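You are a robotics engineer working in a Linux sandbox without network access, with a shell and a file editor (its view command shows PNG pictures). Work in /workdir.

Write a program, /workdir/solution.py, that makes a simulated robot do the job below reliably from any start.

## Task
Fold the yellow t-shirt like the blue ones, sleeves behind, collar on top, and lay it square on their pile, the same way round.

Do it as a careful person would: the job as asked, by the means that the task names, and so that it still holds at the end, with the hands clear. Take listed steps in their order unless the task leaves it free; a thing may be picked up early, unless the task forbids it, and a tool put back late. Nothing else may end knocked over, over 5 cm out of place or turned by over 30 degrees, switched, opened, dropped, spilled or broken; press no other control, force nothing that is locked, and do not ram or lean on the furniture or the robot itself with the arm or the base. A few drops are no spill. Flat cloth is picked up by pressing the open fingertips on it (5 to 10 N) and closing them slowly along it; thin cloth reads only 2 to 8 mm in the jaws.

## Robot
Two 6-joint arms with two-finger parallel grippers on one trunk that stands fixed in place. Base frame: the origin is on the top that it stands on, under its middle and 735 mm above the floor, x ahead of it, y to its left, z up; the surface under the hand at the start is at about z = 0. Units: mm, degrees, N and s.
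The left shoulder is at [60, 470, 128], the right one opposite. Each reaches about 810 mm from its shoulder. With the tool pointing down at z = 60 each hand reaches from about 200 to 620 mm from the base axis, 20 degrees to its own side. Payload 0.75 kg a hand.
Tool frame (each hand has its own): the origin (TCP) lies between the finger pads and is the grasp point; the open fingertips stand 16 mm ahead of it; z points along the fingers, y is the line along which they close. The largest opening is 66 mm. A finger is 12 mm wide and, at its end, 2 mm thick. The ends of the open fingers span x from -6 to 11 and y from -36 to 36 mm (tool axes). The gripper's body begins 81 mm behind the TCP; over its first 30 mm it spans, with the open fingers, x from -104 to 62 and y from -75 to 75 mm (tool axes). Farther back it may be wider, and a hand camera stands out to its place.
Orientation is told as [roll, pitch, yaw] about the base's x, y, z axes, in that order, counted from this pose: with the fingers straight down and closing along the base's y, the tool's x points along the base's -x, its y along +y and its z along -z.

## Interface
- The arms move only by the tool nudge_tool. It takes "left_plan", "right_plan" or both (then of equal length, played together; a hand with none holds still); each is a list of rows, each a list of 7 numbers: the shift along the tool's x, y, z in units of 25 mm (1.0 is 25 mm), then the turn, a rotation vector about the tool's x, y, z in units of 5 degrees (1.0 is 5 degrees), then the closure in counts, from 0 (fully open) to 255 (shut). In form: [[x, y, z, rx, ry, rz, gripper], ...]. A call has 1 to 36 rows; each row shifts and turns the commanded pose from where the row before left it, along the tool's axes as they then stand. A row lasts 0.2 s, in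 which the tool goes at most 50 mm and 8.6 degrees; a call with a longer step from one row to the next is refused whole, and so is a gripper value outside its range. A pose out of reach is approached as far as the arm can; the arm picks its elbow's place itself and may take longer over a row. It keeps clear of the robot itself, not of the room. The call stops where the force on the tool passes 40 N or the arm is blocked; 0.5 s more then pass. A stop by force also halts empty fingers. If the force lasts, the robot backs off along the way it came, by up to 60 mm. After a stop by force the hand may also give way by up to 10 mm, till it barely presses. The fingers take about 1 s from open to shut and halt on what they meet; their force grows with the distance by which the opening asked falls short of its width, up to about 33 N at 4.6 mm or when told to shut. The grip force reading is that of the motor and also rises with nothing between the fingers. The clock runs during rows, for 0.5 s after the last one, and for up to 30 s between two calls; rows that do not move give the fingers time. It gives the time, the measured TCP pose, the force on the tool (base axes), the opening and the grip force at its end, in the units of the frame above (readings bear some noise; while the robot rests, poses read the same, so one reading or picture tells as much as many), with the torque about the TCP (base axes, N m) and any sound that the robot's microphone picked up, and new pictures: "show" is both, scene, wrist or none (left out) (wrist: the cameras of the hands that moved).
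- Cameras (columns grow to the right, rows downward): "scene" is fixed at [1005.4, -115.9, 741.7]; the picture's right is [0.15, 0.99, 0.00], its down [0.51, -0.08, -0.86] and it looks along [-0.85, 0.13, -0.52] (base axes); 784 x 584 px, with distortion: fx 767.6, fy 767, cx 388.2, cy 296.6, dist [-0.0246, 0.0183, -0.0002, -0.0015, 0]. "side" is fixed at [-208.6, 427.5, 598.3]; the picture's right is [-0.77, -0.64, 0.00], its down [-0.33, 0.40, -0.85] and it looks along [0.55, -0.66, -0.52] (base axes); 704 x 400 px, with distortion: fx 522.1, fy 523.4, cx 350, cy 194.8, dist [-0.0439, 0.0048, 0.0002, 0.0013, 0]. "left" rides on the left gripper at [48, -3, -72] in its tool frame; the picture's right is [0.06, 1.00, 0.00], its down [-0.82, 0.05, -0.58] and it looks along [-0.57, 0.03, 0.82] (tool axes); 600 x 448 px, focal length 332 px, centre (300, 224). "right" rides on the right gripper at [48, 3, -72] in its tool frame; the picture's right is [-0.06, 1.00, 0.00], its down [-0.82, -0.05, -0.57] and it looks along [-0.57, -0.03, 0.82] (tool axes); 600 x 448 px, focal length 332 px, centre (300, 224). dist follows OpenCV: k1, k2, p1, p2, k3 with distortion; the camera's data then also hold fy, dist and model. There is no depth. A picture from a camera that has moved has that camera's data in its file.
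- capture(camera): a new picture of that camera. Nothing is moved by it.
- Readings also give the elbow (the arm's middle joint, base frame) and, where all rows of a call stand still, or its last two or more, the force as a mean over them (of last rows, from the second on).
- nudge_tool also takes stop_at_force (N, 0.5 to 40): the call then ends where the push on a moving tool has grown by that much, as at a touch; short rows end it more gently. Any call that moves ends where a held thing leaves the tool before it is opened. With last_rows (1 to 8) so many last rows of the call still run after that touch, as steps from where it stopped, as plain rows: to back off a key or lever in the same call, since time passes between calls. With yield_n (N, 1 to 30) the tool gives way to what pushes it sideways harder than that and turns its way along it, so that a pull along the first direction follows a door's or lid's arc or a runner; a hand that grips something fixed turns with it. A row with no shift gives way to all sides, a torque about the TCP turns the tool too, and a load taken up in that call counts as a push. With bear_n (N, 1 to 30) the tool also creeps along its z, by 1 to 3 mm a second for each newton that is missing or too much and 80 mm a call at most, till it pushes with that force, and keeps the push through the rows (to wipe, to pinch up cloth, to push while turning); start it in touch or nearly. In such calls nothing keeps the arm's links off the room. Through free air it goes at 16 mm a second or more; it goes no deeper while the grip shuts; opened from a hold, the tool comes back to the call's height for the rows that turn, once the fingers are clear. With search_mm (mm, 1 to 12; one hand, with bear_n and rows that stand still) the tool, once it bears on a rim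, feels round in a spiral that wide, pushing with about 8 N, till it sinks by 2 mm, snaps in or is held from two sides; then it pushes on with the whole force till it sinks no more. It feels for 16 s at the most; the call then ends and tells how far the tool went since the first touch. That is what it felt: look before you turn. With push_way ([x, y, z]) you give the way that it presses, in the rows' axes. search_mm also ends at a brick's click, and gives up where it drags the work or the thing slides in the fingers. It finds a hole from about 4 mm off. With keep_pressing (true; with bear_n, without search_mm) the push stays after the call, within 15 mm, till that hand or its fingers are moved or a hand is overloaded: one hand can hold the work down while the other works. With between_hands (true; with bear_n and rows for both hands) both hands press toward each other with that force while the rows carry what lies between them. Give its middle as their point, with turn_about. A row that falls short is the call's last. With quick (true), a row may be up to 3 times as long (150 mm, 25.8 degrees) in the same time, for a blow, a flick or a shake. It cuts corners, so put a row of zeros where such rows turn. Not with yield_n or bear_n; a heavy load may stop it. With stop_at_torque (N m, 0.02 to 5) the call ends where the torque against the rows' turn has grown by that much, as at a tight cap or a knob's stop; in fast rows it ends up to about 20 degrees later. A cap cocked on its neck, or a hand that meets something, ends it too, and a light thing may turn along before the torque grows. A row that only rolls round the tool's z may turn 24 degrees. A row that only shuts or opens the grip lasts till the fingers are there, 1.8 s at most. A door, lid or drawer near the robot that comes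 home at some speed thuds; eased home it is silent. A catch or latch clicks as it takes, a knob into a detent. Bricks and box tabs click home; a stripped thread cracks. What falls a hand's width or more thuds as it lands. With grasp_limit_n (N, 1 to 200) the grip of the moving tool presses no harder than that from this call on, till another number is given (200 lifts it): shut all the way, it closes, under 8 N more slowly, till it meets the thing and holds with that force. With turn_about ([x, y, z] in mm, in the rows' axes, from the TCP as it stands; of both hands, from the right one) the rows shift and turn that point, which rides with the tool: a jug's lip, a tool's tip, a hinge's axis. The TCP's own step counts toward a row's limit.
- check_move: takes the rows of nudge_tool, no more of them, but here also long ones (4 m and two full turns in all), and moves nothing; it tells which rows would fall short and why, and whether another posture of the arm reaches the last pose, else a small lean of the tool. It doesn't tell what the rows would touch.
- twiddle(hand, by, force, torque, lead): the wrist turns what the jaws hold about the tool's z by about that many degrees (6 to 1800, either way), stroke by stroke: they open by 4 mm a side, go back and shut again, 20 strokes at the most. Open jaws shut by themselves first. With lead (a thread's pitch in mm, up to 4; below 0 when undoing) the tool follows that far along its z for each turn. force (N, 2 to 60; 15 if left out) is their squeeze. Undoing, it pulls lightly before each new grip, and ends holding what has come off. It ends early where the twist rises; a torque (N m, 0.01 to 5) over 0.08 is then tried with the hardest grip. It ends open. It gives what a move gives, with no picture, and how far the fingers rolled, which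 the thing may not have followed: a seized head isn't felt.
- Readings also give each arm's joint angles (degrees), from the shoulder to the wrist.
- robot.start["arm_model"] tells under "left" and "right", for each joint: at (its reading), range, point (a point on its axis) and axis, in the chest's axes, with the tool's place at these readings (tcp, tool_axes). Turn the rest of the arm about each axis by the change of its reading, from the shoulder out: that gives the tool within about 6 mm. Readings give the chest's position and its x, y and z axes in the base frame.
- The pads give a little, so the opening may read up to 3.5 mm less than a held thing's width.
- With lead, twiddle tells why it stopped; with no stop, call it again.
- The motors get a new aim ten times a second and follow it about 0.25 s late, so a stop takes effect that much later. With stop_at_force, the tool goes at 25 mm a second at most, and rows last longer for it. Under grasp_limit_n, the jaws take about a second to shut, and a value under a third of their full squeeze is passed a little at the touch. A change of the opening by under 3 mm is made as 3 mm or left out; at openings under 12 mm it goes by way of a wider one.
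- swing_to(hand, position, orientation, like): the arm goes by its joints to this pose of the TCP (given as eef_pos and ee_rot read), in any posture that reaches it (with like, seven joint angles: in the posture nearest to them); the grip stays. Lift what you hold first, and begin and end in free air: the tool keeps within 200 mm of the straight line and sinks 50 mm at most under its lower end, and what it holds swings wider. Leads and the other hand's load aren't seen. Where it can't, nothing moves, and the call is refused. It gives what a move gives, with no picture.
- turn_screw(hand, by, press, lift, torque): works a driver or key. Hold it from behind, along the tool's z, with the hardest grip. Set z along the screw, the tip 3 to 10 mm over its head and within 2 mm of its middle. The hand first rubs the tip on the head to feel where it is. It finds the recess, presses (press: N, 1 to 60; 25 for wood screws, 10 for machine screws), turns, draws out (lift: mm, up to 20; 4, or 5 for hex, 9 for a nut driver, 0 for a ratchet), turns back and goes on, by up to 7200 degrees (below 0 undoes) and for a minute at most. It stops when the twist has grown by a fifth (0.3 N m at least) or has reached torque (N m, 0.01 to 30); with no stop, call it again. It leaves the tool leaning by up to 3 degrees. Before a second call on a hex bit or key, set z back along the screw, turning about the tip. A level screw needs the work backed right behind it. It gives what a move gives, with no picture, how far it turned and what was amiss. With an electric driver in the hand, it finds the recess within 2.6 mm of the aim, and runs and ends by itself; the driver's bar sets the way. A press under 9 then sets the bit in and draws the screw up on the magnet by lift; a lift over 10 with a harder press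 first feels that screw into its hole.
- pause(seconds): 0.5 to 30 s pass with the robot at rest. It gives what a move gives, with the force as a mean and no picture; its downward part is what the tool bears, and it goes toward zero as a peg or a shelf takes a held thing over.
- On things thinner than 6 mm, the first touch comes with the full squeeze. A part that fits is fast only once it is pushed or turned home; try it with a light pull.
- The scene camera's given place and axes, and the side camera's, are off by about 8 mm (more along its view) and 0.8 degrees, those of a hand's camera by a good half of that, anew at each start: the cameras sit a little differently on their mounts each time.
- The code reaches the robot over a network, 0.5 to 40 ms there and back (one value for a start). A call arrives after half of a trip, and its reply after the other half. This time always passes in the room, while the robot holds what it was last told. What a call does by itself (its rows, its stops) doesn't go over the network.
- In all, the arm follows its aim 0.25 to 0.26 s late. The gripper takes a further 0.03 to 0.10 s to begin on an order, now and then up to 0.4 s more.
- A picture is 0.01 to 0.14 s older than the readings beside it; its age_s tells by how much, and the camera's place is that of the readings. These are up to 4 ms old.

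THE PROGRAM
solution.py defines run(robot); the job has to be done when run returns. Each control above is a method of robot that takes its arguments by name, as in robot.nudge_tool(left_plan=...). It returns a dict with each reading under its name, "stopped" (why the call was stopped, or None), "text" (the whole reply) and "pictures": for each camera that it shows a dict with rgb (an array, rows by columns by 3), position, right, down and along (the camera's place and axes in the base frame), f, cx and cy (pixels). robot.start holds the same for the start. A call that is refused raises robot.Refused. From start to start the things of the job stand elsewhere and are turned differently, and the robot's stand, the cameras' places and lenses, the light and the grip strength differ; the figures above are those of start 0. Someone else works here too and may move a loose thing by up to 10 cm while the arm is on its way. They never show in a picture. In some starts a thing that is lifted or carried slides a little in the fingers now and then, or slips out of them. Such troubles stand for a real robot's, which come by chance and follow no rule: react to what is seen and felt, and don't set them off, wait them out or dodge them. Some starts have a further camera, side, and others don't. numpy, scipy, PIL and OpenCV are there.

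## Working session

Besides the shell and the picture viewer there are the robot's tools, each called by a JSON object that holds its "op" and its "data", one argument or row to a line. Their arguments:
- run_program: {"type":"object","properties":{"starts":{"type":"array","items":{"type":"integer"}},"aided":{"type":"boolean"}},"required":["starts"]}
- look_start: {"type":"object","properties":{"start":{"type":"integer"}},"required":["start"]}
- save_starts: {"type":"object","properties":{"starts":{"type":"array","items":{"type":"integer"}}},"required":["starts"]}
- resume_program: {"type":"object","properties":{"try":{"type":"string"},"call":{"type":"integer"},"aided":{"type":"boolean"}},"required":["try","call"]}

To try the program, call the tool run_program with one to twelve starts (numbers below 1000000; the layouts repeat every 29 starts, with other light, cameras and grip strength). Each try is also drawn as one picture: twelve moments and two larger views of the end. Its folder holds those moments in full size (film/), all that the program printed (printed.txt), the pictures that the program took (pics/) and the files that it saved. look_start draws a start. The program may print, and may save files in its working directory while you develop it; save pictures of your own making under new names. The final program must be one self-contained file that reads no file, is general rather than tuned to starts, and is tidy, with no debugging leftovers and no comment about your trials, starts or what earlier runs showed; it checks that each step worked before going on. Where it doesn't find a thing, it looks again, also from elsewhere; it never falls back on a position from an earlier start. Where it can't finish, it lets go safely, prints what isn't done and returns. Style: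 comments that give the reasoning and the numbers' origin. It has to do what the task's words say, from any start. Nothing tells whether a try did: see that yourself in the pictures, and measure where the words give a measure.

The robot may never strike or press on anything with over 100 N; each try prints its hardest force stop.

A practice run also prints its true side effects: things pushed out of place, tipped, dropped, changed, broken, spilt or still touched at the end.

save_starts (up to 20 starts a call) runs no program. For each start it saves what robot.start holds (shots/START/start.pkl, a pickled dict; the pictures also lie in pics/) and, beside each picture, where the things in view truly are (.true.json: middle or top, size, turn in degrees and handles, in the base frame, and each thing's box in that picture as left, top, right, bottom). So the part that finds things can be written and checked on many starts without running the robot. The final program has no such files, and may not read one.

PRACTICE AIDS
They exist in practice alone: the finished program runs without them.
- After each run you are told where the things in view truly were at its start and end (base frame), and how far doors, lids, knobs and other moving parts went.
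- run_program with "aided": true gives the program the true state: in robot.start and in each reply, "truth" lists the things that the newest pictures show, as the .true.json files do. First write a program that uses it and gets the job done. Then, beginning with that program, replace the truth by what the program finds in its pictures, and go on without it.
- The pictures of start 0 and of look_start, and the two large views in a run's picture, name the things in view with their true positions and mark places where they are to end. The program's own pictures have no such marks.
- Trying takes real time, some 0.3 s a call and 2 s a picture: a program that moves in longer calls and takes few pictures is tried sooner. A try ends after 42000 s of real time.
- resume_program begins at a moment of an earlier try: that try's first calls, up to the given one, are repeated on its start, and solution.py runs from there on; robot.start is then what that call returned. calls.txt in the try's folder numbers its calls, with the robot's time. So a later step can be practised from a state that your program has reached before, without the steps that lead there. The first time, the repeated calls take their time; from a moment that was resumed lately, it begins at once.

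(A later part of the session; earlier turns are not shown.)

```bash
cd /workdir && wc -l src/*.py && cat src/a_arm.py src/b_see.py
```

```text
  330 src/a_arm.py
  268 src/b_see.py
  111 src/c_move.py
  288 src/d_grip.py
  322 src/e_spread.py
  140 src/f_fold.py
  197 src/g_pile.py
  170 src/h_run.py
 1826 total
import contextlib
import itertools
import time

import cv2
import numpy as np
from scipy import ndimage
from scipy.optimize import least_squares
from scipy.spatial.transform import Rotation

HANDS = ("left", "right")
SIDE = {"left": 1, "right": -1}
OTHER = {"left": "right", "right": "left"}
UP = np.array([0.0, 0.0, 1.0])


# ---------------------------------------------------------------- geometry

def unit(v):
    v = np.asarray(v, float)
    return v / max(np.linalg.norm(v), 1e-9)


def heading(degrees):
    return np.array([np.cos(np.radians(degrees)), np.sin(np.radians(degrees))])


def bearing(v):
    return np.degrees(np.arctan2(v[1], v[0]))


def across(v):
    """The level vector a quarter turn to the left of v."""
    return np.array([-v[1], v[0]])


def at(xy, z=0.0):
    return np.array([xy[0], xy[1], z], float)


def turn(axis, degrees):
    """Rotation matrices about an axis."""
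    x, y, z = unit(axis)
    k = np.array([[0, -z, y], [z, 0, -x], [-y, x, 0]])
    a = np.radians(degrees)[..., None, None]
    return np.eye(3) + np.sin(a) * k + (1 - np.cos(a)) * (k @ k)


def turn_between(a, b):
    """Rotation vector (degrees, in a's axes) that takes the frame a to b."""
    return Rotation.from_matrix(a.T @ b).as_rotvec(degrees=True)


def blend(a, b, t):
    """The frame that lies the fraction t of the way from a to b."""
    return a @ Rotation.from_rotvec(turn_between(a, b) * t, degrees=True).as_matrix()


# -------------------------------------------------------------- kinematics
# Link lengths and joint ranges are those of robot.start["arm_model"].

UPPER_ARM, FOREARM, WRIST_TO_TCP = 306.0, 300.0, 199.7
UPPER_ARM_CRANK = 11.22       # degrees that the elbow stands ahead of the upright at reading 0
TIP = 16.0                    # fingertips ahead of the TCP
X, Y, Z = np.eye(3)
FINGERS_DOWN = np.diag([-1.0, 1.0, -1.0])


def shoulder(hand):
    return np.array([60.0, 470.0 * SIDE[hand], 128.0])


def chain(hand, q):
    """Elbow, wrist, TCP and tool axes at the six joint angles q (or at many of them)."""
    s, q = SIDE[hand], np.moveaxis(q, -1, 0)
    swing = turn(Z, -s * q[0])
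    fore = swing @ turn(Y, q[1] + q[2] - 90)
    elbow = shoulder(hand) + UPPER_ARM * (swing @ turn(Y, q[1] + UPPER_ARM_CRANK))[..., 2]
    wrist = elbow + FOREARM * fore[..., 0]
    g = fore @ turn(X, -s * q[3]) @ turn(Y, q[4]) @ turn(X, -s * q[5])
    return elbow, wrist, wrist + WRIST_TO_TCP * g[..., 0], g[..., ::-1] * [-1, 1, 1]


def forward(hand, q):
    return chain(hand, q)[2:]


def inverse(hand, p, axes):
    """Joint angles for tool poses, elbow up and wrist bent downward. A pose beyond the
    arm's length gives an elbow angle under its range, by a degree for each mm."""
    s = SIDE[hand]
    w = np.moveaxis(p - WRIST_TO_TCP * axes[..., 2] - shoulder(hand), -1, 0)
    out, dist = np.hypot(w[0], w[1]), np.linalg.norm(w, axis=0)
    cosine = (UPPER_ARM ** 2 + dist ** 2 - FOREARM ** 2) / (2 * UPPER_ARM * dist)
    upper = np.arctan2(w[2], out) + np.arccos(np.clip(cosine, -1, 1))
    fore = np.degrees(np.arctan2(w[2] - UPPER_ARM * np.sin(upper), out - UPPER_ARM * np.cos(upper)))
    q1 = 90 - np.degrees(upper) - UPPER_ARM_CRANK
    q2 = 90 - q1 - fore - np.maximum(0.0, dist - UPPER_ARM - FOREARM)
    g = turn(Y, fore) @ turn(Z, -bearing(w)) @ (axes[..., ::-1] * [1, 1, -1])
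    roll, bend, spin = np.degrees([np.arctan2(g[..., 1, 0], -g[..., 2, 0]), np.arccos(np.clip(g[..., 0, 0], -1, 1)),
                                   np.arctan2(g[..., 0, 1], g[..., 0, 2])])
    return np.stack([-s * bearing(w), q1, q2, -s * roll, bend, -s * spin], -1)


# The joint ranges that are used: the elbow to 22 degrees (10 mm short of straight), the
# forearm's roll to 110 (beyond, the hand is upside down), the wrist's bend down to 12
# (where its two rolls line up).
USABLE_RANGE = np.array([[-175, 175], [-104, 70], [22, 178], [-110, 110], [12, 126], [-175, 175]])


def slack(q):
    """Degrees to the nearest end of a joint's usable range."""
    return np.minimum(q - USABLE_RANGE[:, 0], USABLE_RANGE[:, 1] - q).min(-1)


# The hand as balls in the tool frame (x, y, z, radius): fingers, the rail that they run
# on (75 mm to each side), the motor (to x = -104), the camera and the wrist.
HAND_BALLS = np.array([[0, 0, -5, 22], [0, 22, -45, 24], [0, -22, -45, 24], [0, 50, -98, 28],
                       [0, -50, -98, 28], [0, 0, -105, 40], [-68, 0, -105, 38], [52, 0, -85, 32],
                       [0, 0, -155, 42], [0, 0, -200, 45]], float)


def arm_balls(hand, q):
    """Balls (x, y, z, radius) that cover the moving arm: the hand's first, the upper arm's five last."""
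    elbow, wrist, p, axes = chain(hand, q)
    centres = [p + axes @ ball[:3] for ball in HAND_BALLS]
    centres += [wrist + (elbow - wrist) * t for t in np.linspace(0.17, 1, 6)]
    centres += [elbow + (shoulder(hand) - elbow) * t for t in np.linspace(0.2, 1, 5)]
    centres = np.stack(centres, -2)
    radii = np.r_[HAND_BALLS[:, 3], [42] * 6, [45] * 5]
    return np.concatenate([centres, np.broadcast_to(radii[:, None], centres.shape[:-1] + (1,))], -1)


def gap(a, b):
    """Least distance of each set of balls in a from the one set b."""
    squares = (a[..., :3] ** 2).sum(-1)[..., None] + (b[:, :3] ** 2).sum(-1) - 2 * a[..., :3] @ b[:, :3].T
    return (np.sqrt(np.abs(squares)) - a[..., 3:] - b[:, 3]).min((-1, -2))


# The trunk is a pole on a round foot; each arm stands on a plate.
POLE_FOOT, ARM_PLATE = 45.0, 110.0
POLE_BALLS = np.array([[0, 0, 20, 60]] + [[0, 0, z, 42] for z in range(60, 700, 35)] + [[20, 0, 740, 70]], float)
BASE_BALLS = np.array([[x, y, z, r] for y in (470, -470)
                       for x, z, r in ((60, -30, 158), (60, 110, 85), (-50, 60, 100))], float)
FIXED_BALLS = np.vstack([POLE_BALLS, BASE_BALLS])

# A hand camera's place and its axes (right, down, along) in the tool frame.
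CAMERA_PLACE = {hand: np.array([48.0, -3.0 * SIDE[hand], -72.0]) for hand in HANDS}
CAMERA_AXES = {hand: Rotation.from_matrix(np.transpose(
    [[0.06 * s, 1, 0], [-0.82, 0.05 * s, -0.575], [-0.57, 0.03 * s, 0.82]])).as_matrix() for hand, s in SIDE.items()}


def camera_pose(hand, place, target, top):
    """The tool pose that puts the camera at a place, looking at a target, with the
    picture's top toward the compass bearing top."""
    along = unit(np.subtract(target, place))
    down = -unit(at(heading(top)) - along * (at(heading(top)) @ along))
    axes = np.c_[np.cross(down, along), down, along] @ CAMERA_AXES[hand].T
    return place - axes @ CAMERA_PLACE[hand], axes


class Trouble(Exception):
    """A step did not work out; the caller lets go and looks again."""


class Arms:
    """Moves the hands by their true poses: the readings plus each joint's zero error."""

    def __init__(self, robot):
        self.robot = robot
        self.state = robot.start
        self.zero_error = {hand: np.zeros(6) for hand in HANDS}
        self.mount_error = {hand: np.zeros(6) for hand in HANDS}
        self.closure = {hand: 0 for hand in HANDS}

    def read_pose(self, hand):
        axes = Rotation.from_euler("xyz", self.state[hand + "_ee_rot"], degrees=True).as_matrix()
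        return np.array(self.state[hand + "_eef_pos"], float), axes @ FINGERS_DOWN

    def joints(self, hand):
        return inverse(hand, *self.read_pose(hand)) + self.zero_error[hand]

    def pose(self, hand):
        return forward(hand, self.joints(hand))

    def width(self, hand):
        return self.state[hand + "_width"]

    def rows(self, hand, path, closure):
        """Rows that lead along a path of true joint angles. They start from the measured
        pose, so that sag and friction never add up from one call to the next."""
        p, axes = self.read_pose(hand)
        rows = []
        for q, count in zip(path, np.broadcast_to(closure, len(path))):
            new_p, new_axes = forward(hand, q - self.zero_error[hand])
            step = np.r_[axes.T @ (new_p - p) / 25, turn_between(axes, new_axes) / 5]
            rows.append([float(v) for v in step] + [int(count)])
            p, axes = new_p, new_axes
        return rows

    def call(self, rows, **options):
        """Plays rows, 36 to a call. Tells whether they all ran."""
        for first in range(0, len(next(iter(rows.values()))), 36):
            plans = {hand + "_plan": plan[first:first + 36] for hand, plan in rows.items()}
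            self.state = self.robot.nudge_tool(**plans, **options)
            for hand in rows:
                self.closure[hand] = plans[hand + "_plan"][-1][6]
            if self.state["stopped"] or "out of reach" in self.state["text"]:
                return False
        return True

    def met_something(self):
        """Whether the last call ended on a force or a blocked arm."""
        return any(word in (self.state["stopped"] or "") for word in ("force", "block"))

    def play(self, paths, closure=None, step=45.0, **options):
        """Moves hands together through lists of joint angles. Rows are put in between
        where a step would be longer than step mm or than a row's 8.6 degrees."""
        paths = {hand: [self.joints(hand)] + list(path) for hand, path in paths.items()}
        fine = {hand: [] for hand in paths}
        for i in range(len(next(iter(paths.values()))) - 1):
            for parts in itertools.count(1):
                legs = {hand: np.linspace(path[i], path[i + 1], parts + 1) for hand, path in paths.items()}
                poses = [[forward(hand, q - self.zero_error[hand]) for q in leg] for hand, leg in legs.items()]
                if all(np.linalg.norm(b[0] - a[0]) <= step and np.linalg.norm(turn_between(a[1], b[1])) <= 8.0
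                       for leg in poses for a, b in zip(leg, leg[1:])):
                    break
            for hand, leg in legs.items():
                fine[hand].extend(leg[1:])
        closure = closure or {}
        return self.call({hand: self.rows(hand, path, closure.get(hand, self.closure[hand]))
                          for hand, path in fine.items()}, **options)

    def line(self, goals, step=40.0, **options):
        """Moves hands together on straight lines to tool poses."""
        now = {hand: self.pose(hand) for hand in goals}
        parts = int(max(max(np.linalg.norm(p - now[hand][0]) / step,
                            np.linalg.norm(turn_between(now[hand][1], axes)) / 7.5)
                        for hand, (p, axes) in goals.items())) + 1
        return self.play({hand: [inverse(hand, now[hand][0] + (p - now[hand][0]) * t, blend(now[hand][1], axes, t))
                                 for t in np.linspace(0, 1, parts + 1)[1:]]
                          for hand, (p, axes) in goals.items()}, **options)

    def still(self, closures, count=1, **options):
        """Rows that stand still and only set the fingers."""
        return self.call({hand: [[0.0] * 6 + [int(c)] for c in np.broadcast_to(closure, count)]
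                          for hand, closure in closures.items()}, **options)

    def shoot(self, hand):
        return View(self, hand, self.robot.capture(camera=hand)["pictures"][hand])


class View:
    """One picture of a hand camera, with the joint angles at which it was taken."""

    def __init__(self, arms, hand, picture):
        self.hand, self.rgb, self.f = hand, np.asarray(picture["rgb"]), picture["f"]
        self.centre = np.array([picture["cx"], picture["cy"]]) - 0.5
        self.read = {h: inverse(h, *arms.read_pose(h)) for h in HANDS}
        p, axes = forward(hand, self.read[hand])
        given = Rotation.from_matrix(np.transpose([picture[k] for k in ("right", "down", "along")])).as_matrix()
        self.mount = axes.T @ (picture["position"] - p), axes.T @ given
        self.locate(arms.zero_error[hand], arms.mount_error[hand])

    def locate(self, zero_error, mount_error):
        p, axes = forward(self.hand, self.read[self.hand] + zero_error)
        self.place = p + axes @ (self.mount[0] + mount_error[:3])
        self.axes = axes @ self.mount[1] @ Rotation.from_rotvec(mount_error[3:], degrees=True).as_matrix()

    def pixels(self, points):
        local = (points - self.place) @ self.axes
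        return local[..., :2] / np.maximum(local[..., 2:], 1.0) * self.f + self.centre

    def rays(self, pixels):
        """Unit rays in the camera's own axes."""
        rays = np.c_[(pixels - self.centre) / self.f, np.ones(len(pixels))]
        return rays / np.linalg.norm(rays, axis=1, keepdims=True)


# ------------------------------------------------------------- calibration

def match_views(views):
    """SIFT matches between all pairs of views: the two views' numbers and the two rays."""
    sift = cv2.SIFT_create(1500, contrastThreshold=0.012)
    found = []
    for view in views:
        # The arms move from view to view, so nothing on them or at their outline may count.
        allowed = cv2.erode(view.clear.astype(np.uint8), np.ones((11, 11), np.uint8))
        points, looks = sift.detectAndCompute(cv2.cvtColor(view.rgb, cv2.COLOR_RGB2GRAY), allowed)
        found.append(None if len(points) < 10 else
                     (view.rays(np.array([k.pt for k in points])), np.sqrt(looks / looks.sum(1, keepdims=True))))
    matches = []
    for i, j in itertools.combinations([i for i, f in enumerate(found) if f], 2):
        alike = found[i][1] @ found[j][1].T
        best = alike.argmax(1)
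        second, first = np.sqrt(np.maximum(2 - 2 * np.partition(alike, -2, axis=1)[:, -2:], 0)).T
        good = np.flatnonzero((first < 0.75 * second) & (alike.argmax(0)[best] == np.arange(len(best))))
        # At most 60 a pair, so that two nearly equal views do not outvote the rest.
        good = good[np.argsort((first / (second + 1e-9))[good])[:60]]
        matches += [(i, j, found[i][0][k], found[j][0][best[k]]) for k in good]
    return [np.array(column) for column in zip(*matches)]


def calibrate(arms, views):
    """Finds the joints' zero errors and the cameras' mounting errors: with the right ones,
    the two rays to a thing seen in two views meet. Returns the share of matches that do."""
    first, second, rays_a, rays_b = match_views(views)

    def misses(x):
        for view in views:
            view.locate(*x.reshape(2, 2, 6)[HANDS.index(view.hand)])
        places, axes = np.array([v.place for v in views]), np.array([v.axes for v in views])
        a, b = np.einsum("nij,nj->ni", axes[first], rays_a), np.einsum("nij,nj->ni", axes[second], rays_b)
        base = places[second] - places[first]
        na, nb = np.cross(base, a), np.cross(base, b)
        return views[0].f * (na * b).sum(1) / np.sqrt((na ** 2).sum(1) + (nb ** 2).sum(1) + 1e-6)

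    # Expected sizes: the tool is said to be off by some mm and 2 to 6 degrees, which leaves
    # little to the big joints; a camera's mount by some 4 mm and half a degree.
    spread = np.tile([1.0, 0.6, 0.6, 2, 2, 2, 3, 3, 3, 0.4, 0.4, 0.4], 2)
    x = np.zeros(24)
    for tolerance in np.repeat([20, 8, 3, 1.5], 4):      # pixels; false matches drop out as it narrows
        miss = misses(x)
        slope = np.stack([(misses(x + 1e-3 * e) - miss) / 1e-3 for e in np.eye(24)], 1)
        # Matches of one view share its joints' play, so they count as if good to 3 pixels only.
        weighted = slope.T / (1 + (miss / tolerance) ** 2) ** 2 / 3.0 ** 2
        x -= np.linalg.solve(weighted @ slope + np.diag(spread ** -2.0), weighted @ miss + x / spread ** 2)
    for hand, (zero_error, mount_error) in zip(HANDS, x.reshape(2, 2, 6)):
        arms.zero_error[hand], arms.mount_error[hand] = zero_error, mount_error
    return np.mean(np.abs(misses(x)) < 1.5)


# ------------------------------------------------------------------ seeing
# Everything is read from a top view of the table that is put together from hand pictures.

CELL = 2.0                                   # mm a cell of the top view
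MAP_X, MAP_Y = np.arange(-220, 780, CELL), np.arange(-780, 780, CELL)
MAP_POINTS = np.stack(np.broadcast_arrays(MAP_X[:, None], MAP_Y[None, :]), -1)


def cells(xy):
    """(column, row) in the top view, as OpenCV counts them."""
    xy = np.asarray(xy, float)
    return np.stack([xy[..., 1] - MAP_Y[0], xy[..., 0] - MAP_X[0]], -1) / CELL


def places(cell):
    cell = np.asarray(cell, float)
    return np.stack([cell[..., 1] * CELL + MAP_X[0], cell[..., 0] * CELL + MAP_Y[0]], -1)


def sample(grid, xy):
    """The top view's values at places on the table."""
    c = np.rint(cells(xy)).astype(int)
    return grid[np.clip(c[..., 1], 0, grid.shape[0] - 1), np.clip(c[..., 0], 0, grid.shape[1] - 1)]


def disc(radius):
    size = 2 * int(radius) + 1
    return cv2.getStructuringElement(cv2.MORPH_ELLIPSE, (size, size))


def largest_patch(mask):
    count, labels, stats, _ = cv2.connectedComponentsWithStats(mask.astype(np.uint8))
    return labels == 1 + np.argmax(stats[1:, cv2.CC_STAT_AREA]) if count > 1 else np.zeros(mask.shape, bool)


def own_fingers(views):
    """The pixels that a camera's own open fingers hide: those that stay dark in all views."""
    light = np.percentile([v.rgb.max(2) for v in views], 85, axis=0)
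    dark = cv2.morphologyEx((light < 0.55 * np.median(light[:100])).astype(np.uint8), cv2.MORPH_OPEN, disc(3))
    mask = np.zeros_like(dark)
    middle = dark.shape[1] // 2
    for half in (np.s_[:, :middle], np.s_[:, middle:]):
        finger = np.zeros_like(dark)
        finger[half] = largest_patch(dark[half])
        if finger.any():
            cv2.fillConvexPoly(mask, cv2.convexHull(cv2.findNonZero(finger)), 1)
    return cv2.dilate(mask, disc(5)) > 0


def mark_clear(arms, view, fingers):
    """Notes on the view which pixels no part of the robot can hide."""
    other = OTHER[view.hand]
    hidden = fingers.astype(np.uint8)
    for *centre, radius in arm_balls(other, view.read[other] + arms.zero_error[other]):
        depth = (centre - view.place) @ view.axes[:, 2]
        distance = np.linalg.norm(centre - view.place)
        if depth > 0.4 * distance:       # else it is far outside the picture
            cv2.circle(hidden, tuple(np.int32(view.pixels(np.array(centre)))),
                       int((radius + 12) * view.f * distance / depth ** 2), 1, -1)
    view.clear = hidden == 0


def mark_colours(view):
    """Notes on the view its colours as shares of the table's white, which takes out the
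    colour cast, and which pixels show what. In such shares of red, green and blue the
    shirt is 1 : 0.88 : 0.44, its print 1 : 0.41 : 0.32 and the pile 0.5 : 0.73 : 1."""
    rgb = cv2.GaussianBlur(view.rgb.astype(np.float32), (0, 0), 0.6)
    low, high = rgb.min(2), rgb.max(2)
    pale = view.clear & (low > 0.68 * high)
    pale &= high >= np.percentile(high[pale], 50) if pale.any() else False
    view.colour = rgb / (np.median(rgb[pale], axis=0) if pale.any() else np.float32(200))
    # In a bright picture the shirt's red is cut off first; its green tells what it would have been.
    view.colour[..., 0] = np.maximum(view.colour[..., 0], view.colour[..., 1] / 0.88 * (rgb[..., 0] > 248))
    r, g, b = np.moveaxis(view.colour, -1, 0) + 0.02
    view.printed = (r > 1.6 * g) & (r > 0.25)
    warm = view.printed | (r > 0.97 * g) & (b < 0.72 * r) & (g > 1.25 * b) & (r > 0.12)
    # Other colours of the print and dark creases count where the shirt surrounds them.
    view.shirt = warm | ndimage.binary_fill_holes(warm) & ((b < 0.8 * g) | (b < 0.25))
    view.blue = (b > 1.35 * r) & (b > 1.12 * g)
    view.cloth = view.shirt | view.blue


def project(view, image, height, points=MAP_POINTS):
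    """An image of the view laid on the level plane at this height, and how well each cell
    is seen: 0 where hidden, and the more, the nearer and the more from above."""
    points = np.dstack([points, np.full(points.shape[:2], height)])
    pixels = view.pixels(points).astype(np.float32)
    seen = cv2.remap(view.clear.astype(np.float32), pixels, None, cv2.INTER_LINEAR) > 0.99
    distance = np.linalg.norm(points - view.place, axis=2)
    quality = seen * (view.place[2] - height) / distance * (500.0 / distance) ** 2
    return cv2.remap(image.astype(np.float32), pixels, None, cv2.INTER_LINEAR), quality.astype(np.float32)


def top_view(views, height=2.0):
    """The colours of each cell from the view that sees it best, and whether any does."""
    colour = np.zeros(MAP_POINTS.shape[:2] + (3,), np.float32)
    best = np.zeros(MAP_POINTS.shape[:2], np.float32)
    for view in views:
        laid, quality = project(view, view.colour, height)
        colour[quality > best] = laid[quality > best]
        best = np.maximum(best, quality)
    return colour, best > 0


def footprint(views, kind, height, cover="cloth"):
    """The cells that the shirt or the blue pile fills at this height. One picture shows a tall thing
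    stretched away from the camera, so a cell counts only if no view sees past it. cover: what may hide it."""
    found = np.zeros(MAP_POINTS.shape[:2], bool)
    bare = found.copy()
    for view in views:
        laid, quality = project(view, np.dstack([getattr(view, kind), getattr(view, cover)]), height)
        found |= (quality > 0) & (laid[..., 0] > 0.5)
        bare |= (quality > 0) & (laid[..., 1] < 0.5)
    return largest_patch(cv2.morphologyEx(np.uint8(found & ~bare), cv2.MORPH_OPEN, disc(2)))


def area(mask):
    return mask.sum() * CELL ** 2


def signed_distance(mask):
    """Distance to a patch's edge, below zero inside it."""
    return (ndimage.distance_transform_edt(~mask) - ndimage.distance_transform_edt(mask)) * CELL


def rim(mask, spacing=3.0):
    """A patch's outline as evenly spaced places, counter-clockwise seen from above."""
    points = places(max(cv2.findContours(np.uint8(mask), cv2.RETR_EXTERNAL, cv2.CHAIN_APPROX_NONE)[0], key=len)[:, 0])
    points = ndimage.gaussian_filter1d(points, 1.0, axis=0, mode="wrap")
    ring = np.vstack([points, points[:1]])
    along = np.r_[0, np.cumsum(np.linalg.norm(np.diff(ring, axis=0), axis=1))]
    return np.stack([np.interp(np.arange(0, along[-1], spacing), along, ring[:, k]) for k in (0, 1)], 1)


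class Frame:
    """A garment's own axes on the table: u across it, v toward its collar."""

    def __init__(self, origin, forward):
        self.origin, self.v = np.asarray(origin, float), unit(forward)
        self.u = -across(self.v)

    def place(self, uv):
        return self.origin + np.asarray(uv, float) @ np.array([self.u, self.v])

    def local(self, xy):
        return (np.asarray(xy, float) - self.origin) @ np.array([self.u, self.v]).T

    def grid(self, width, length, spacing=CELL):
        """Places that cover a rectangle about the origin: rows along v, columns along u."""
        u, v = (np.arange(-size / 2, size / 2 + 1e-6, spacing) for size in (width, length))
        return self.place(np.stack(np.broadcast_arrays(u[None, :], v[:, None]), -1))


class Block:
    """A roughly rectangular patch: its frame (v near forward), the width and length of its core,
    and how far it reaches to -u, -v, +u and +v."""

    def __init__(self, mask, forward=None):
        outline, inner = rim(mask), MAP_POINTS[mask]
        # Four times their angle is the same for all edges of a rectangle; odd bits cancel out.
        edges = np.radians(bearing((np.roll(outline, -12, axis=0) - outline).T))
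        angle = np.angle(np.exp(4j * edges).sum()) / 4
        for _ in range(3):
            off = np.angle(np.exp(4j * (edges - angle))) / 4
            angle += np.average(off, weights=np.exp(-(off / 0.17) ** 2))
        ways = heading(np.degrees(angle) + np.arange(0, 360, 90)).T
        frame = Frame((0, 0), ways[np.argmax(np.std(inner @ ways.T, axis=0) if forward is None else ways @ forward)])
        core = []
        for along in frame.local(inner).T:
            # The core is where the patch is at least half as broad as it mostly is.
            counts, marks = np.histogram(along, np.arange(along.min() - 4, along.max() + 5, 1.0))
            counts = ndimage.gaussian_filter1d(counts.astype(float), 2.0)
            core.append(marks[np.flatnonzero(counts > np.percentile(counts, 70) / 2)[[0, -1]]] + 0.5)
        self.frame = Frame(frame.place(np.mean(core, axis=1)), frame.v)
        self.width, self.length = np.ptp(core, axis=1)
        self.outline = self.frame.local(outline)
        self.reach = np.r_[-self.outline.min(0), self.outline.max(0)]
        self.fill = area(mask) / np.ptp(self.outline, axis=0).prod()

    def lower_corners(self):
        return self.frame.place([self.outline[np.argmax(self.outline @ [side, -1.2])] for side in (-1, 1)])


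def fine_detail(image):
    """Light and dark lines some 3 to 8 cells wide, as shares of the brightness around them."""
    return cv2.GaussianBlur(image, (0, 0), 1.0) / (cv2.GaussianBlur(image, (0, 0), 4.0) + 0.02) - 1


def surface_height(views, points, heights):
    """The height at which the views, laid on these places, agree best on the weave and seams."""
    scores = []
    for height in heights:
        total, weight, own = 0.0, 0.0, 0.0
        for view in views:
            laid, quality = project(view, view.colour.sum(2), height, points)
            quality = cv2.erode(quality, disc(6))
            detail = np.tanh(fine_detail(laid) / 0.02) * quality
            total, own, weight = total + detail, own + detail ** 2, weight + quality
        scores.append((total ** 2 - own).sum() / ((weight ** 2).sum() + 1e-9))
    return heights[np.argmax(ndimage.gaussian_filter1d(scores, 1.0))]


class Pile:
    """The blue pile's top: its frame, width, length and height."""

    def __init__(self, views):
        self.height = 30.0
        top = self.find(views)
        self.height = surface_height(views, top.frame.grid(top.width - 45, top.length - 45), np.arange(22.0, 100, 3))
        top = self.find(views)
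        # The collar's rib and seams are the only lines on the top, so they tell its end.
        brightness = top_view(views, self.height)[0].sum(2)
        lines = fine_detail(sample(brightness, top.frame.grid(0.55 * top.width, top.length - 36))) ** 2
        third = len(lines) // 3
        self.frame = Frame(top.frame.origin, top.frame.v * np.sign(lines[-third:].mean() - lines[:third].mean()))
        # Below the top, the rounded edges bulge some 5 mm farther out.
        self.width, self.length = top.reach[:2] + top.reach[2:] + 10
        self.area = area(self.mask)
        self.top = self.height + 10       # where it bears a load, which is up to 10 mm higher than it looks

    def find(self, views, forward=None, kind="blue"):
        """Finds where it stands now, with its collar about toward forward."""
        mask = footprint(views, kind, self.height)
        if area(mask) < 100 ** 2:
            raise Trouble("the blue pile is not in view")
        top = Block(mask, forward)
        self.mask, self.frame = mask, top.frame
        return top

    def balls(self):
        tops = self.frame.grid(self.width - 50, self.length - 60, spacing=(self.width - 50) / 4).reshape(-1, 2)
        return np.c_[tops, np.full(len(tops), self.height - 22), np.full(len(tops), 28)]


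def table_limits(views):
    """The table's least and greatest x and y: where its pale top falls off along a whole line."""
    colour, seen = top_view(views, 0.0)
    cloth = (colour.max(2) > 0.4) & ((colour[..., 2] > 1.2 * colour[..., 0]) | (colour[..., 0] > 1.5 * colour[..., 2]))
    pale = np.where(cv2.dilate(np.uint8(cloth), disc(4)), np.nan, colour.min(2) * seen)
    limits = np.zeros((2, 2))
    # The robot stands on the table, so the edges lie beyond the pole's foot and the arms' plates.
    for axis, (strip, along, inner) in enumerate([(pale[:, np.abs(MAP_Y) < 300], MAP_X, (-40, 300)),
                                                  (pale[MAP_X > 200].T, MAP_Y, (-550, 550))]):
        for end, outward in enumerate((-1, 1)):
            drop = np.nansum(np.clip(outward * (strip[:-4] - strip[4:]), 0, 0.25), axis=1)
            limits[end, axis] = along[2 + np.argmax(drop * (outward * (along[2:-2] - inner[end]) > 0))]
    return limits


def free_room(xy):
    """How far places lie from the pole's foot and the arms' plates."""
    fixed = [((0, 0), POLE_FOOT)] + [(shoulder(hand)[:2], ARM_PLATE) for hand in HANDS]
    return np.min([np.linalg.norm(xy - np.array(centre), axis=-1) - radius for centre, radius in fixed], axis=0)


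class Table:
    """What the hands and the cloth have to keep clear of."""

    def __init__(self, limits, pile, pushing=False):
        self.limits, self.pile = limits, pile
        self.balls = FIXED_BALLS if pushing else np.vstack([FIXED_BALLS, pile.balls()])
        self.room = np.minimum(free_room(MAP_POINTS), signed_distance(pile.mask) - 6)

    def inside(self, xy):
        """How far places lie inside the table's edges."""
        return np.minimum(xy - self.limits[0], self.limits[1] - xy).min(-1)
```

```bash
cd /workdir && cat src/c_move.py
```

```text
# ------------------------------------------------------------------ moving

# Poses (joint angles, the same for both arms) that spread each joint widely while the
# camera keeps the middle of the table in view: that tells the zero errors apart.
CALIBRATION_POSES = np.array([
    [40, 15, 65, 15, 105, -30], [85, 5, 50, -50, 110, -115], [75, -50, 140, -30, 45, -65],
    [85, -30, 115, -50, 65, -60], [-30, -50, 140, 80, 110, 90], [-10, 5, 75, 75, 100, 120],
    [20, 15, 85, 60, 85, 125], [50, -30, 130, 35, 40, 100], [55, -35, 125, 50, 35, 125],
    [25, -60, 150, 65, 40, 140]], float)
# Poses from which the two cameras between them see the whole table past their fingers.
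SURVEY_POSES = np.array([[69, -15, 77, -18, 83, -139], [50, -10, 77, -29, 97, -125]], float)
# Out of the way: over the table's end, fingers 300 mm up.
REST_POSE = np.array([15, -20, 90, 0, 95, 0], float)


def clearance(joints, floor):
    """The least room that the arms have: to each other, the robot's fixed parts, and a
    level floor at this height."""
    balls = {hand: arm_balls(hand, q) for hand, q in joints.items()}
    room = [gap(*balls.values())] if len(balls) > 1 else []
    for b in balls.values():
        room += [gap(b[:-5], FIXED_BALLS), (b[:-5, 2] - b[:-5, 3]).min() - floor]
    return min(room)


def travel(arms, goals, floor=110.0, retries=3):
    """Takes empty hands to joint angles through free air and opens them: straight there if that is
    clear, else one after the other, else by way of the rest pose."""
    now = {hand: arms.joints(hand) for hand in HANDS}
    end = {**now, **goals}

    def resting(pose, hands):
        # The wrist may go on rolling toward its goal meanwhile.
        return {h: np.r_[REST_POSE[:5], (now[h][5] + end[h][5]) / 2] if h in hands else pose[h] for h in HANDS}

    routes = [[end]] + [[{**now, hand: end[hand]}, end] for hand in goals]
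    routes += [[resting(now, goals), end]] + [[resting(now, HANDS), end]]
    routes += [[resting(now, HANDS), resting(end, [hand]), end] for hand in HANDS]

    def room(route):
        return min(clearance({h: a[h] + (b[h] - a[h]) * t for h in HANDS}, floor)
                   for a, b in zip([now] + route, route) for t in np.linspace(0, 1, 9))

    enough = min(15.0, clearance(now, floor) - 3, clearance(end, floor) - 3)
    route = next((r for r in routes if room(r) >= enough), None) or max(routes, key=room)
    moving = [h for h in HANDS if arms.closure[h] or any(np.abs(pose[h] - now[h]).max() > 0.5 for pose in route)]
    if moving and not arms.play({h: [pose[h] for pose in route] for h in moving}, {h: 0 for h in moving}):
        # Close to its body the robot bends the rows to keep clear; from there the way is planned anew.
        if arms.met_something() or not retries:
            raise Trouble("an arm was stopped on its way")
        travel(arms, goals, floor, retries - 1)


class Eyes:
    """Takes the hand pictures."""

    def __init__(self, arms):
        self.arms = arms
        self.fingers = {}

    def mark(self, views):
        for hand in HANDS:
            if hand not in self.fingers:
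                self.fingers[hand] = own_fingers([v for v in views if v.hand == hand])
        for view in views:
            mark_clear(self.arms, view, self.fingers[view.hand])
            mark_colours(view)
        return views

    def tour(self, poses, cameras=HANDS):
        views = []
        for goals in poses:
            travel(self.arms, goals)
            views += [self.arms.shoot(hand) for hand in cameras]
        return self.mark(views)

    def tour_round(self):
        return self.tour([{hand: q for hand in HANDS} for q in CALIBRATION_POSES])

    def calibrate(self):
        views = self.tour_round()
        calibrate(self.arms, views)
        return views

    def survey(self):
        return self.tour([{hand: q for hand in HANDS} for q in SURVEY_POSES])

    def inspect(self, frame):
        """Three pictures of the pile from the nearer arm: from above its middle and above two opposite
        corners. Seen from straight above, an edge shows in its true place whatever its height."""
        hand = min(HANDS, key=lambda h: np.linalg.norm(frame.origin - shoulder(h)[:2]))

        def above(u, v):
            """The cheapest free pose with the camera over this place, and its cost."""
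            options = []
            for shift, height, top in itertools.product(((0, 0), (80, 0), (-80, 0), (0, 80), (0, -80)), (450, 390),
                                                        range(0, 360, 20)):
                # Aimed 70 mm beyond, the pile shows where the gap between the fingers is wide.
                q = inverse(hand, *camera_pose(hand, at(frame.place((u, v)) + shift, height),
                                               at(frame.origin + 70 * heading(top)), top))
                if slack(q) >= 5:
                    options.append((np.linalg.norm(shift) / 20 + (450 - height) / 60 + (abs(q[5]) + abs(q[3])) / 90,
                                    {hand: q, OTHER[hand]: REST_POSE}))
            options.sort(key=lambda option: option[0])
            return next((option for option in options if clearance(option[1], 130) > 20), (100.0, None))

        poses = min(([above(-u, -135), above(0, 0), above(u, 135)] for u in (-115, 115)),
                    key=lambda diagonal: sum(cost for cost, _ in diagonal))
        return self.tour([pose for _, pose in poses if pose], [hand])
```

```bash
cd /workdir && cat src/d_grip.py
```

```text
# ----------------------------------------------------------- fingertip paths

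SHUT = 255
# How closely a stop's pitch and its closing direction are kept.
LOOSE, EASY, FIRM, LEVEL, EXACT = (0.3, 0.3), (1, 1), (4, 4), (100, 12), (100, 100)


def stop(xy, z, closing, pitch=0.0, firmness=LOOSE, lean=0.0):
    """A point on a path of the fingertips. The fingers close along the compass bearing closing; with
    a pitch they also point that way, by so many degrees from straight down, with a lean to its left."""
    return np.array([xy[0], xy[1], z, closing, pitch, lean, *np.log(firmness)])


def stop_axes(point):
    return turn(Z, point[3] - 90) @ turn(X, point[4]) @ turn(Y, point[5]) @ FINGERS_DOWN


# How the tool may depart from a stop's axes to reach it: lean (about the closing direction,
# which keeps both tips level), pitch and closing direction, each with the hand either way round.
TILTS = (-70, -57, -45, -34, -24, -15, -7, 0, 7, 15, 24, 34, 45, 57, 70)
DEPARTURES = np.array(list(itertools.product(TILTS, TILTS, (-45, -22, 0, 22, 45))), float)
DEPARTURE_AXES = [turn(Z, DEPARTURES[:, 2] + flip) @ turn(Y, DEPARTURES[:, 0]) @ turn(X, DEPARTURES[:, 1])
                  for flip in (0, 180)]
AWKWARD, IMPOSSIBLE = 300.0, 1000.0       # costs of a plan
FENCE_OUT, FENCE_UP = 70.0, 300.0


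def short_of(value, wanted):
    return np.maximum(wanted - value, 0)


def postures(hand, point, table, other_arm):
    """The best joint angles that bring the fingertips to a stop, and their costs."""
    found = []
    for departure in DEPARTURE_AXES:
        axes = stop_axes(point) @ departure
        q = inverse(hand, point[:3] - TIP * axes[..., 2], axes)
        cost = (DEPARTURES / 30) ** 2 @ [0.6 + abs(point[5]) / 5, *np.exp(point[6:])]
        # Pitched more, one open fingertip stands so high that the cloth slides through under it.
        cost += IMPOSSIBLE * (np.abs(DEPARTURES[:, 1]) > 7) * (point[6] > np.log(LEVEL[0] / 2))
        # Near a straight elbow the joints' friction reads as tens of newtons and stops the arm.
        cost += (short_of(q[:, 2], 55) / 12) ** 2 + (short_of(slack(q), 12) / 6) ** 2 + IMPOSSIBLE * (slack(q) < 3)
        best = np.argsort(cost)[:160]
        found.append((q[best], cost[best]))
    q, cost = (np.concatenate(column) for column in zip(*found))
    fingertips, balls = np.split(arm_balls(hand, q)[:, :-5], [1], axis=1)
    room, over_table = gap(balls, np.vstack([table.balls, other_arm])), (balls[..., 2] - balls[..., 3]).min(1)
    room = np.minimum(room, gap(fingertips, FIXED_BALLS) - 8)
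    # Furniture or a railing may stand close by, so low down the arm stays over the table.
    fenced = np.maximum(table.inside(balls[..., :2]) + FENCE_OUT, balls[..., 2] - FENCE_UP) - balls[..., 3]
    room = np.minimum(room, fenced.min(1))
    cost += (short_of(room, 35) / 10) ** 2 + (short_of(over_table, 12) / 6) ** 2
    return q, cost + IMPOSSIBLE * ((room < 5) | (over_table < 0))


def cheapest_path(hand, points, table, other_arm, start):
    """One posture for each point, chosen for the whole path at once (dynamic programming),
    so that no wrist joint runs into its end with the cloth in the hand."""
    stages = [postures(hand, point, table, balls) for point, balls in zip(points, other_arm)]
    if start is not None:
        stages[0] = start[None], np.zeros(1)
    total, back = stages[0][1], []
    for (before, _), (q, cost) in zip(stages, stages[1:]):
        change = (before ** 2).sum(1)[:, None] + (q ** 2).sum(1) - 2 * before @ q.T
        ways = total[:, None] + change / 20 ** 2 + IMPOSSIBLE * (change > 75 ** 2)
        back.append(ways.argmin(0))
        total = ways.min(0) + cost
    chosen = [total.argmin()]
    for pointers in back[::-1]:
        chosen.append(pointers[chosen[-1]])
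    return np.array([q[i] for (q, _), i in zip(stages, chosen[::-1])]), total.min()


def tip_of(hand, q):
    p, axes = forward(hand, q)
    return p + TIP * axes[..., 2]


class Plan:
    """Joint paths that take one or both hands' fingertips through lists of stops, together.
    A hand without stops is taken to rest. start: the joint angles at the first stops, if given."""

    def __init__(self, stops, table, start=None, spacing=40.0):
        self.stops = {hand: np.array(way) for hand, way in stops.items()}
        lengths = np.max([np.linalg.norm(np.diff(way[:, :5] * [1, 1, 1, 2, 2], axis=0), axis=1)
                          for way in self.stops.values()], axis=0)
        self.marks = np.r_[0, np.cumsum(np.maximum(np.ceil(lengths / spacing), 1))].astype(int)
        points = {hand: np.stack([np.interp(np.arange(self.marks[-1] + 1), self.marks, column) for column in way.T], 1)
                  for hand, way in self.stops.items()}
        self.cost = np.inf
        for order in itertools.permutations(stops):
            other = OTHER[order[0]]
            # The hand that is planned first leaves room for an upright other hand.
            others = [np.array([[*(p[:3] + UP * up), 40] for up in (50, 110, 180)]) for p in points[other]] \
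                if other in stops else [arm_balls(other, REST_POSE)] * (self.marks[-1] + 1)
            paths, costs = {}, {}
            # If the second hand then finds no room, the first one gives way in a second round.
            for again in range(len(order)):
                if not again or IMPOSSIBLE <= costs[order[1]] and costs[order[0]] < IMPOSSIBLE:
                    for hand in order:
                        paths[hand], costs[hand] = cheapest_path(hand, points[hand], table, others, start and start[hand])
                        others = arm_balls(hand, paths[hand])
            if sum(costs.values()) < self.cost:
                self.paths, self.cost = paths, sum(costs.values())
        self.done = 0

    def follow(self, arms, upto=-1, **options):
        """Moves on to the stop of that number. If cloth slips or a row falls a little short, the
        call ends early; the move then goes on from there, and the next look shows what came of it."""
        end = self.marks[upto]
        for _ in range(4):
            ahead = {hand: path[min(self.done + 1, end):end + 1] for hand, path in self.paths.items()}
            if arms.play(ahead, **options):
                self.done = end
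                return
            if arms.met_something():
                break
            misses = np.max([np.linalg.norm(tip_of(hand, path[self.done:end + 1]) - tip_of(hand, arms.joints(hand)), axis=1)
                             for hand, path in self.paths.items()], axis=0)
            self.done += misses.argmin()
            if self.done == end and misses[-1] < 15:
                return
        raise Trouble("a hand could not follow its path")

    def retreat(self, arms, upto):
        """Goes back the way it came, which is known to be free."""
        arms.play({hand: path[self.marks[upto]:self.done + 1][::-1] for hand, path in self.paths.items()})
        self.done = self.marks[upto]

    def settle(self, arms, within=2.5):
        """Friction leaves the hands some mm short after a move; up to two more take that out."""
        goals = {hand: path[self.done] for hand, path in self.paths.items()}
        for _ in range(2):
            if max(np.linalg.norm(tip_of(h, q) - tip_of(h, arms.joints(h))) for h, q in goals.items()) > within:
                arms.play({hand: [q] for hand, q in goals.items()})


# ---------------------------------------------------------------- gripping

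def closure_for(opening):
    return int(round(255 * (1 - opening / 66.0)))


HOVER = 110.0
PINCHED = 3       # the number of the stop at which a plan that begins with approach() has the cloth


def approach(xy, closing, z=0.0):
    """The stops down to a pinch, with both fingertips level."""
    return [stop(xy, z + up, closing, 0, firmness)
            for up, firmness in ((HOVER, FIRM), (35, LEVEL), (14, LEVEL), (3, LEVEL))]


def withdrawal(xy, z, closing, pitch, away):
    """The stops at which cloth is let go and the fingers are drawn off it, by away (mm in x and y)
    as far as there is room for that."""
    away = away * np.clip((free_room(xy + away) - 45) / 30, 0, 1)
    return [stop(xy, z, closing, pitch, FIRM), stop(xy + away, z + 35, closing, pitch, EASY),
            stop(xy + away, z + HOVER - 10, closing, pitch * 0.6)]


LET_GO = -3       # the number of the stop at which a plan that ends with withdrawal() lets go
EMPTY = 1.0       # mm; shut fingers read less with nothing in them, and about 2 or more with cloth


class Bench:
    """The robot at its table, with what it saw there last."""

    def __init__(self, robot):
        self.arms = Arms(robot)
        self.eyes = Eyes(self.arms)
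        self.table = self.mask = self.outline = self.printed = self.height = None
        self.home = None        # where the pile stood before it was first pushed

    def get_ready(self):
        views = self.eyes.calibrate() + self.eyes.survey()
        close = self.eyes.inspect(Pile(views).frame)
        self.table = Table(table_limits(views[-4:]), Pile(close))

    def look(self, height=4.0, views=None):
        """Finds the shirt, whose outline lies at this height, and the pile, which may have been moved."""
        views = views or self.eyes.survey()
        if area(footprint(views, "shirt", height)) < 90 ** 2:
            views = views + self.eyes.tour_round()
        self.mask, self.height = footprint(views, "shirt", height), height
        if area(self.mask) < 90 ** 2:
            raise Trouble("the yellow shirt is not in view")
        pile = self.table.pile
        if area(footprint(views, "blue", pile.height)) > 0.9 * pile.area:
            self.find_pile(views, pile.frame.v)
        # Pinches are chosen on this outline; a fingertip comes down 10 mm outside it and needs the bare table.
        free = self.mask & (self.table.room > 18) & (self.table.inside(MAP_POINTS) > 12)
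        self.outline = rim(free if area(free) > 60 ** 2 else self.mask)
        self.printed = footprint(views, "printed", height)

    def find_pile(self, views, forward, kind="blue"):
        self.table.pile.find(views, forward, kind)
        self.table = Table(self.table.limits, self.table.pile)

    def face_up(self):
        return area(self.printed) > 35 ** 2

    def on_pile(self):
        return area(self.mask & self.table.pile.mask) > 90 ** 2

    def plan(self, ways, spacing=25.0, table=None):
        """The cheapest way to share one or two lists of stops between the hands."""
        return min((Plan(dict(zip(hands, ways)), table or self.table, spacing=spacing)
                    for hands in itertools.permutations(HANDS, len(ways))), key=lambda plan: plan.cost)

    def unlike(self, hand, xy):
        """The share of the surroundings of a place that this hand's camera sees otherwise than at
        the last look. Near the outline the cloth's thickness misleads, so that is left out."""
        view, = self.eyes.mark([self.arms.shoot(hand)])
        seen, quality = project(view, view.shirt, self.height)
        judged = (quality > 0) & (np.linalg.norm(MAP_POINTS - xy, axis=2) < 70) & (np.abs(signed_distance(self.mask)) > 12)
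        return ((seen > 0.5) != self.mask)[judged].sum() / max(judged.sum(), 500)

    def go_to_start(self, plan):
        if plan.cost >= IMPOSSIBLE:
            raise Trouble("the shirt is out of reach")
        travel(self.arms, {hand: plan.paths[hand][0] if hand in plan.paths else REST_POSE for hand in HANDS}, HOVER - 10)

    def pinch(self, plan, opening, look=True):
        """Presses the open fingertips on the cloth with 7 N, as the task says, and closes them.
        look: first makes sure that the shirt still lies as it did at the last look."""
        arms = self.arms
        self.go_to_start(plan)
        if look and max(self.unlike(hand, way[0, :2]) for hand, way in plan.stops.items()) > 0.3:
            raise Trouble("the shirt has been moved")
        ajar = {hand: closure_for(opening) for hand in plan.paths}
        plan.follow(arms, 1, closure=ajar)
        plan.follow(arms, 2)
        plan.settle(arms)
        plan.follow(arms, PINCHED)
        arms.still(ajar, 2, bear_n=7.0)
        arms.still({hand: SHUT for hand in ajar}, bear_n=7.0)
        if min(arms.width(hand) for hand in ajar) < EMPTY:
            plan.retreat(arms, PINCHED - 1)       # on the table, the fingers would jam as they open
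            arms.still({hand: closure_for(25) for hand in ajar})
            plan.retreat(arms, 0)
            raise Trouble("a pinch came up empty")

    def lay_down(self, plan, opening=22.0):
        """Goes on to the plan's end. The fingers open only a little, so that they do not sweep the cloth."""
        plan.follow(self.arms, LET_GO)
        plan.settle(self.arms, 4.0)
        self.arms.still({hand: closure_for(opening) for hand in plan.paths})
        plan.follow(self.arms)

    def let_go(self):
        """After a trouble: lowers what the hands still hold, opens them and lifts them clear."""
        arms = self.arms

        def level(hands, z):
            goals = {}
            for hand in hands:
                p, axes = arms.pose(hand)
                goal = at(p, z + (self.table.pile.height if self.table and sample(self.table.room, p[:2]) < 30 else 0))
                if slack(inverse(hand, goal, axes)) > -10:
                    goals[hand] = goal, axes
            return goals and arms.line(goals)

        shut = [hand for hand in HANDS if arms.closure[hand] == SHUT]
        level([hand for hand in shut if arms.pose(hand)[0][2] > 120 and arms.width(hand) >= EMPTY], 80.0)
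        if shut:
            arms.still({hand: closure_for(25) for hand in shut})
        level([hand for hand in HANDS if arms.pose(hand)[0][2] < HOVER], HOVER + TIP)


def tips(arms):
    return {hand: tip_of(hand, arms.joints(hand)) for hand in HANDS}


def pull_taut(arms, widest, force=5.0):
    """Draws the hands apart, in turn, until the cloth between them pulls back. Returns their distance."""
    for hand in itertools.islice(itertools.cycle(HANDS), 8):
        before = tips(arms)
        outward = unit(at(before[hand] - before[OTHER[hand]]))
        way = [float(v) for v in outward @ arms.pose(hand)[1]]
        arms.still({hand: SHUT}, 12, bear_n=force, push_way=way)
        after = tips(arms)
        apart = np.linalg.norm(after["left"] - after["right"])
        if (after[hand] - before[hand]) @ outward < 8 or apart > widest or min(map(arms.width, HANDS)) < EMPTY / 2:
            break
    return apart
```

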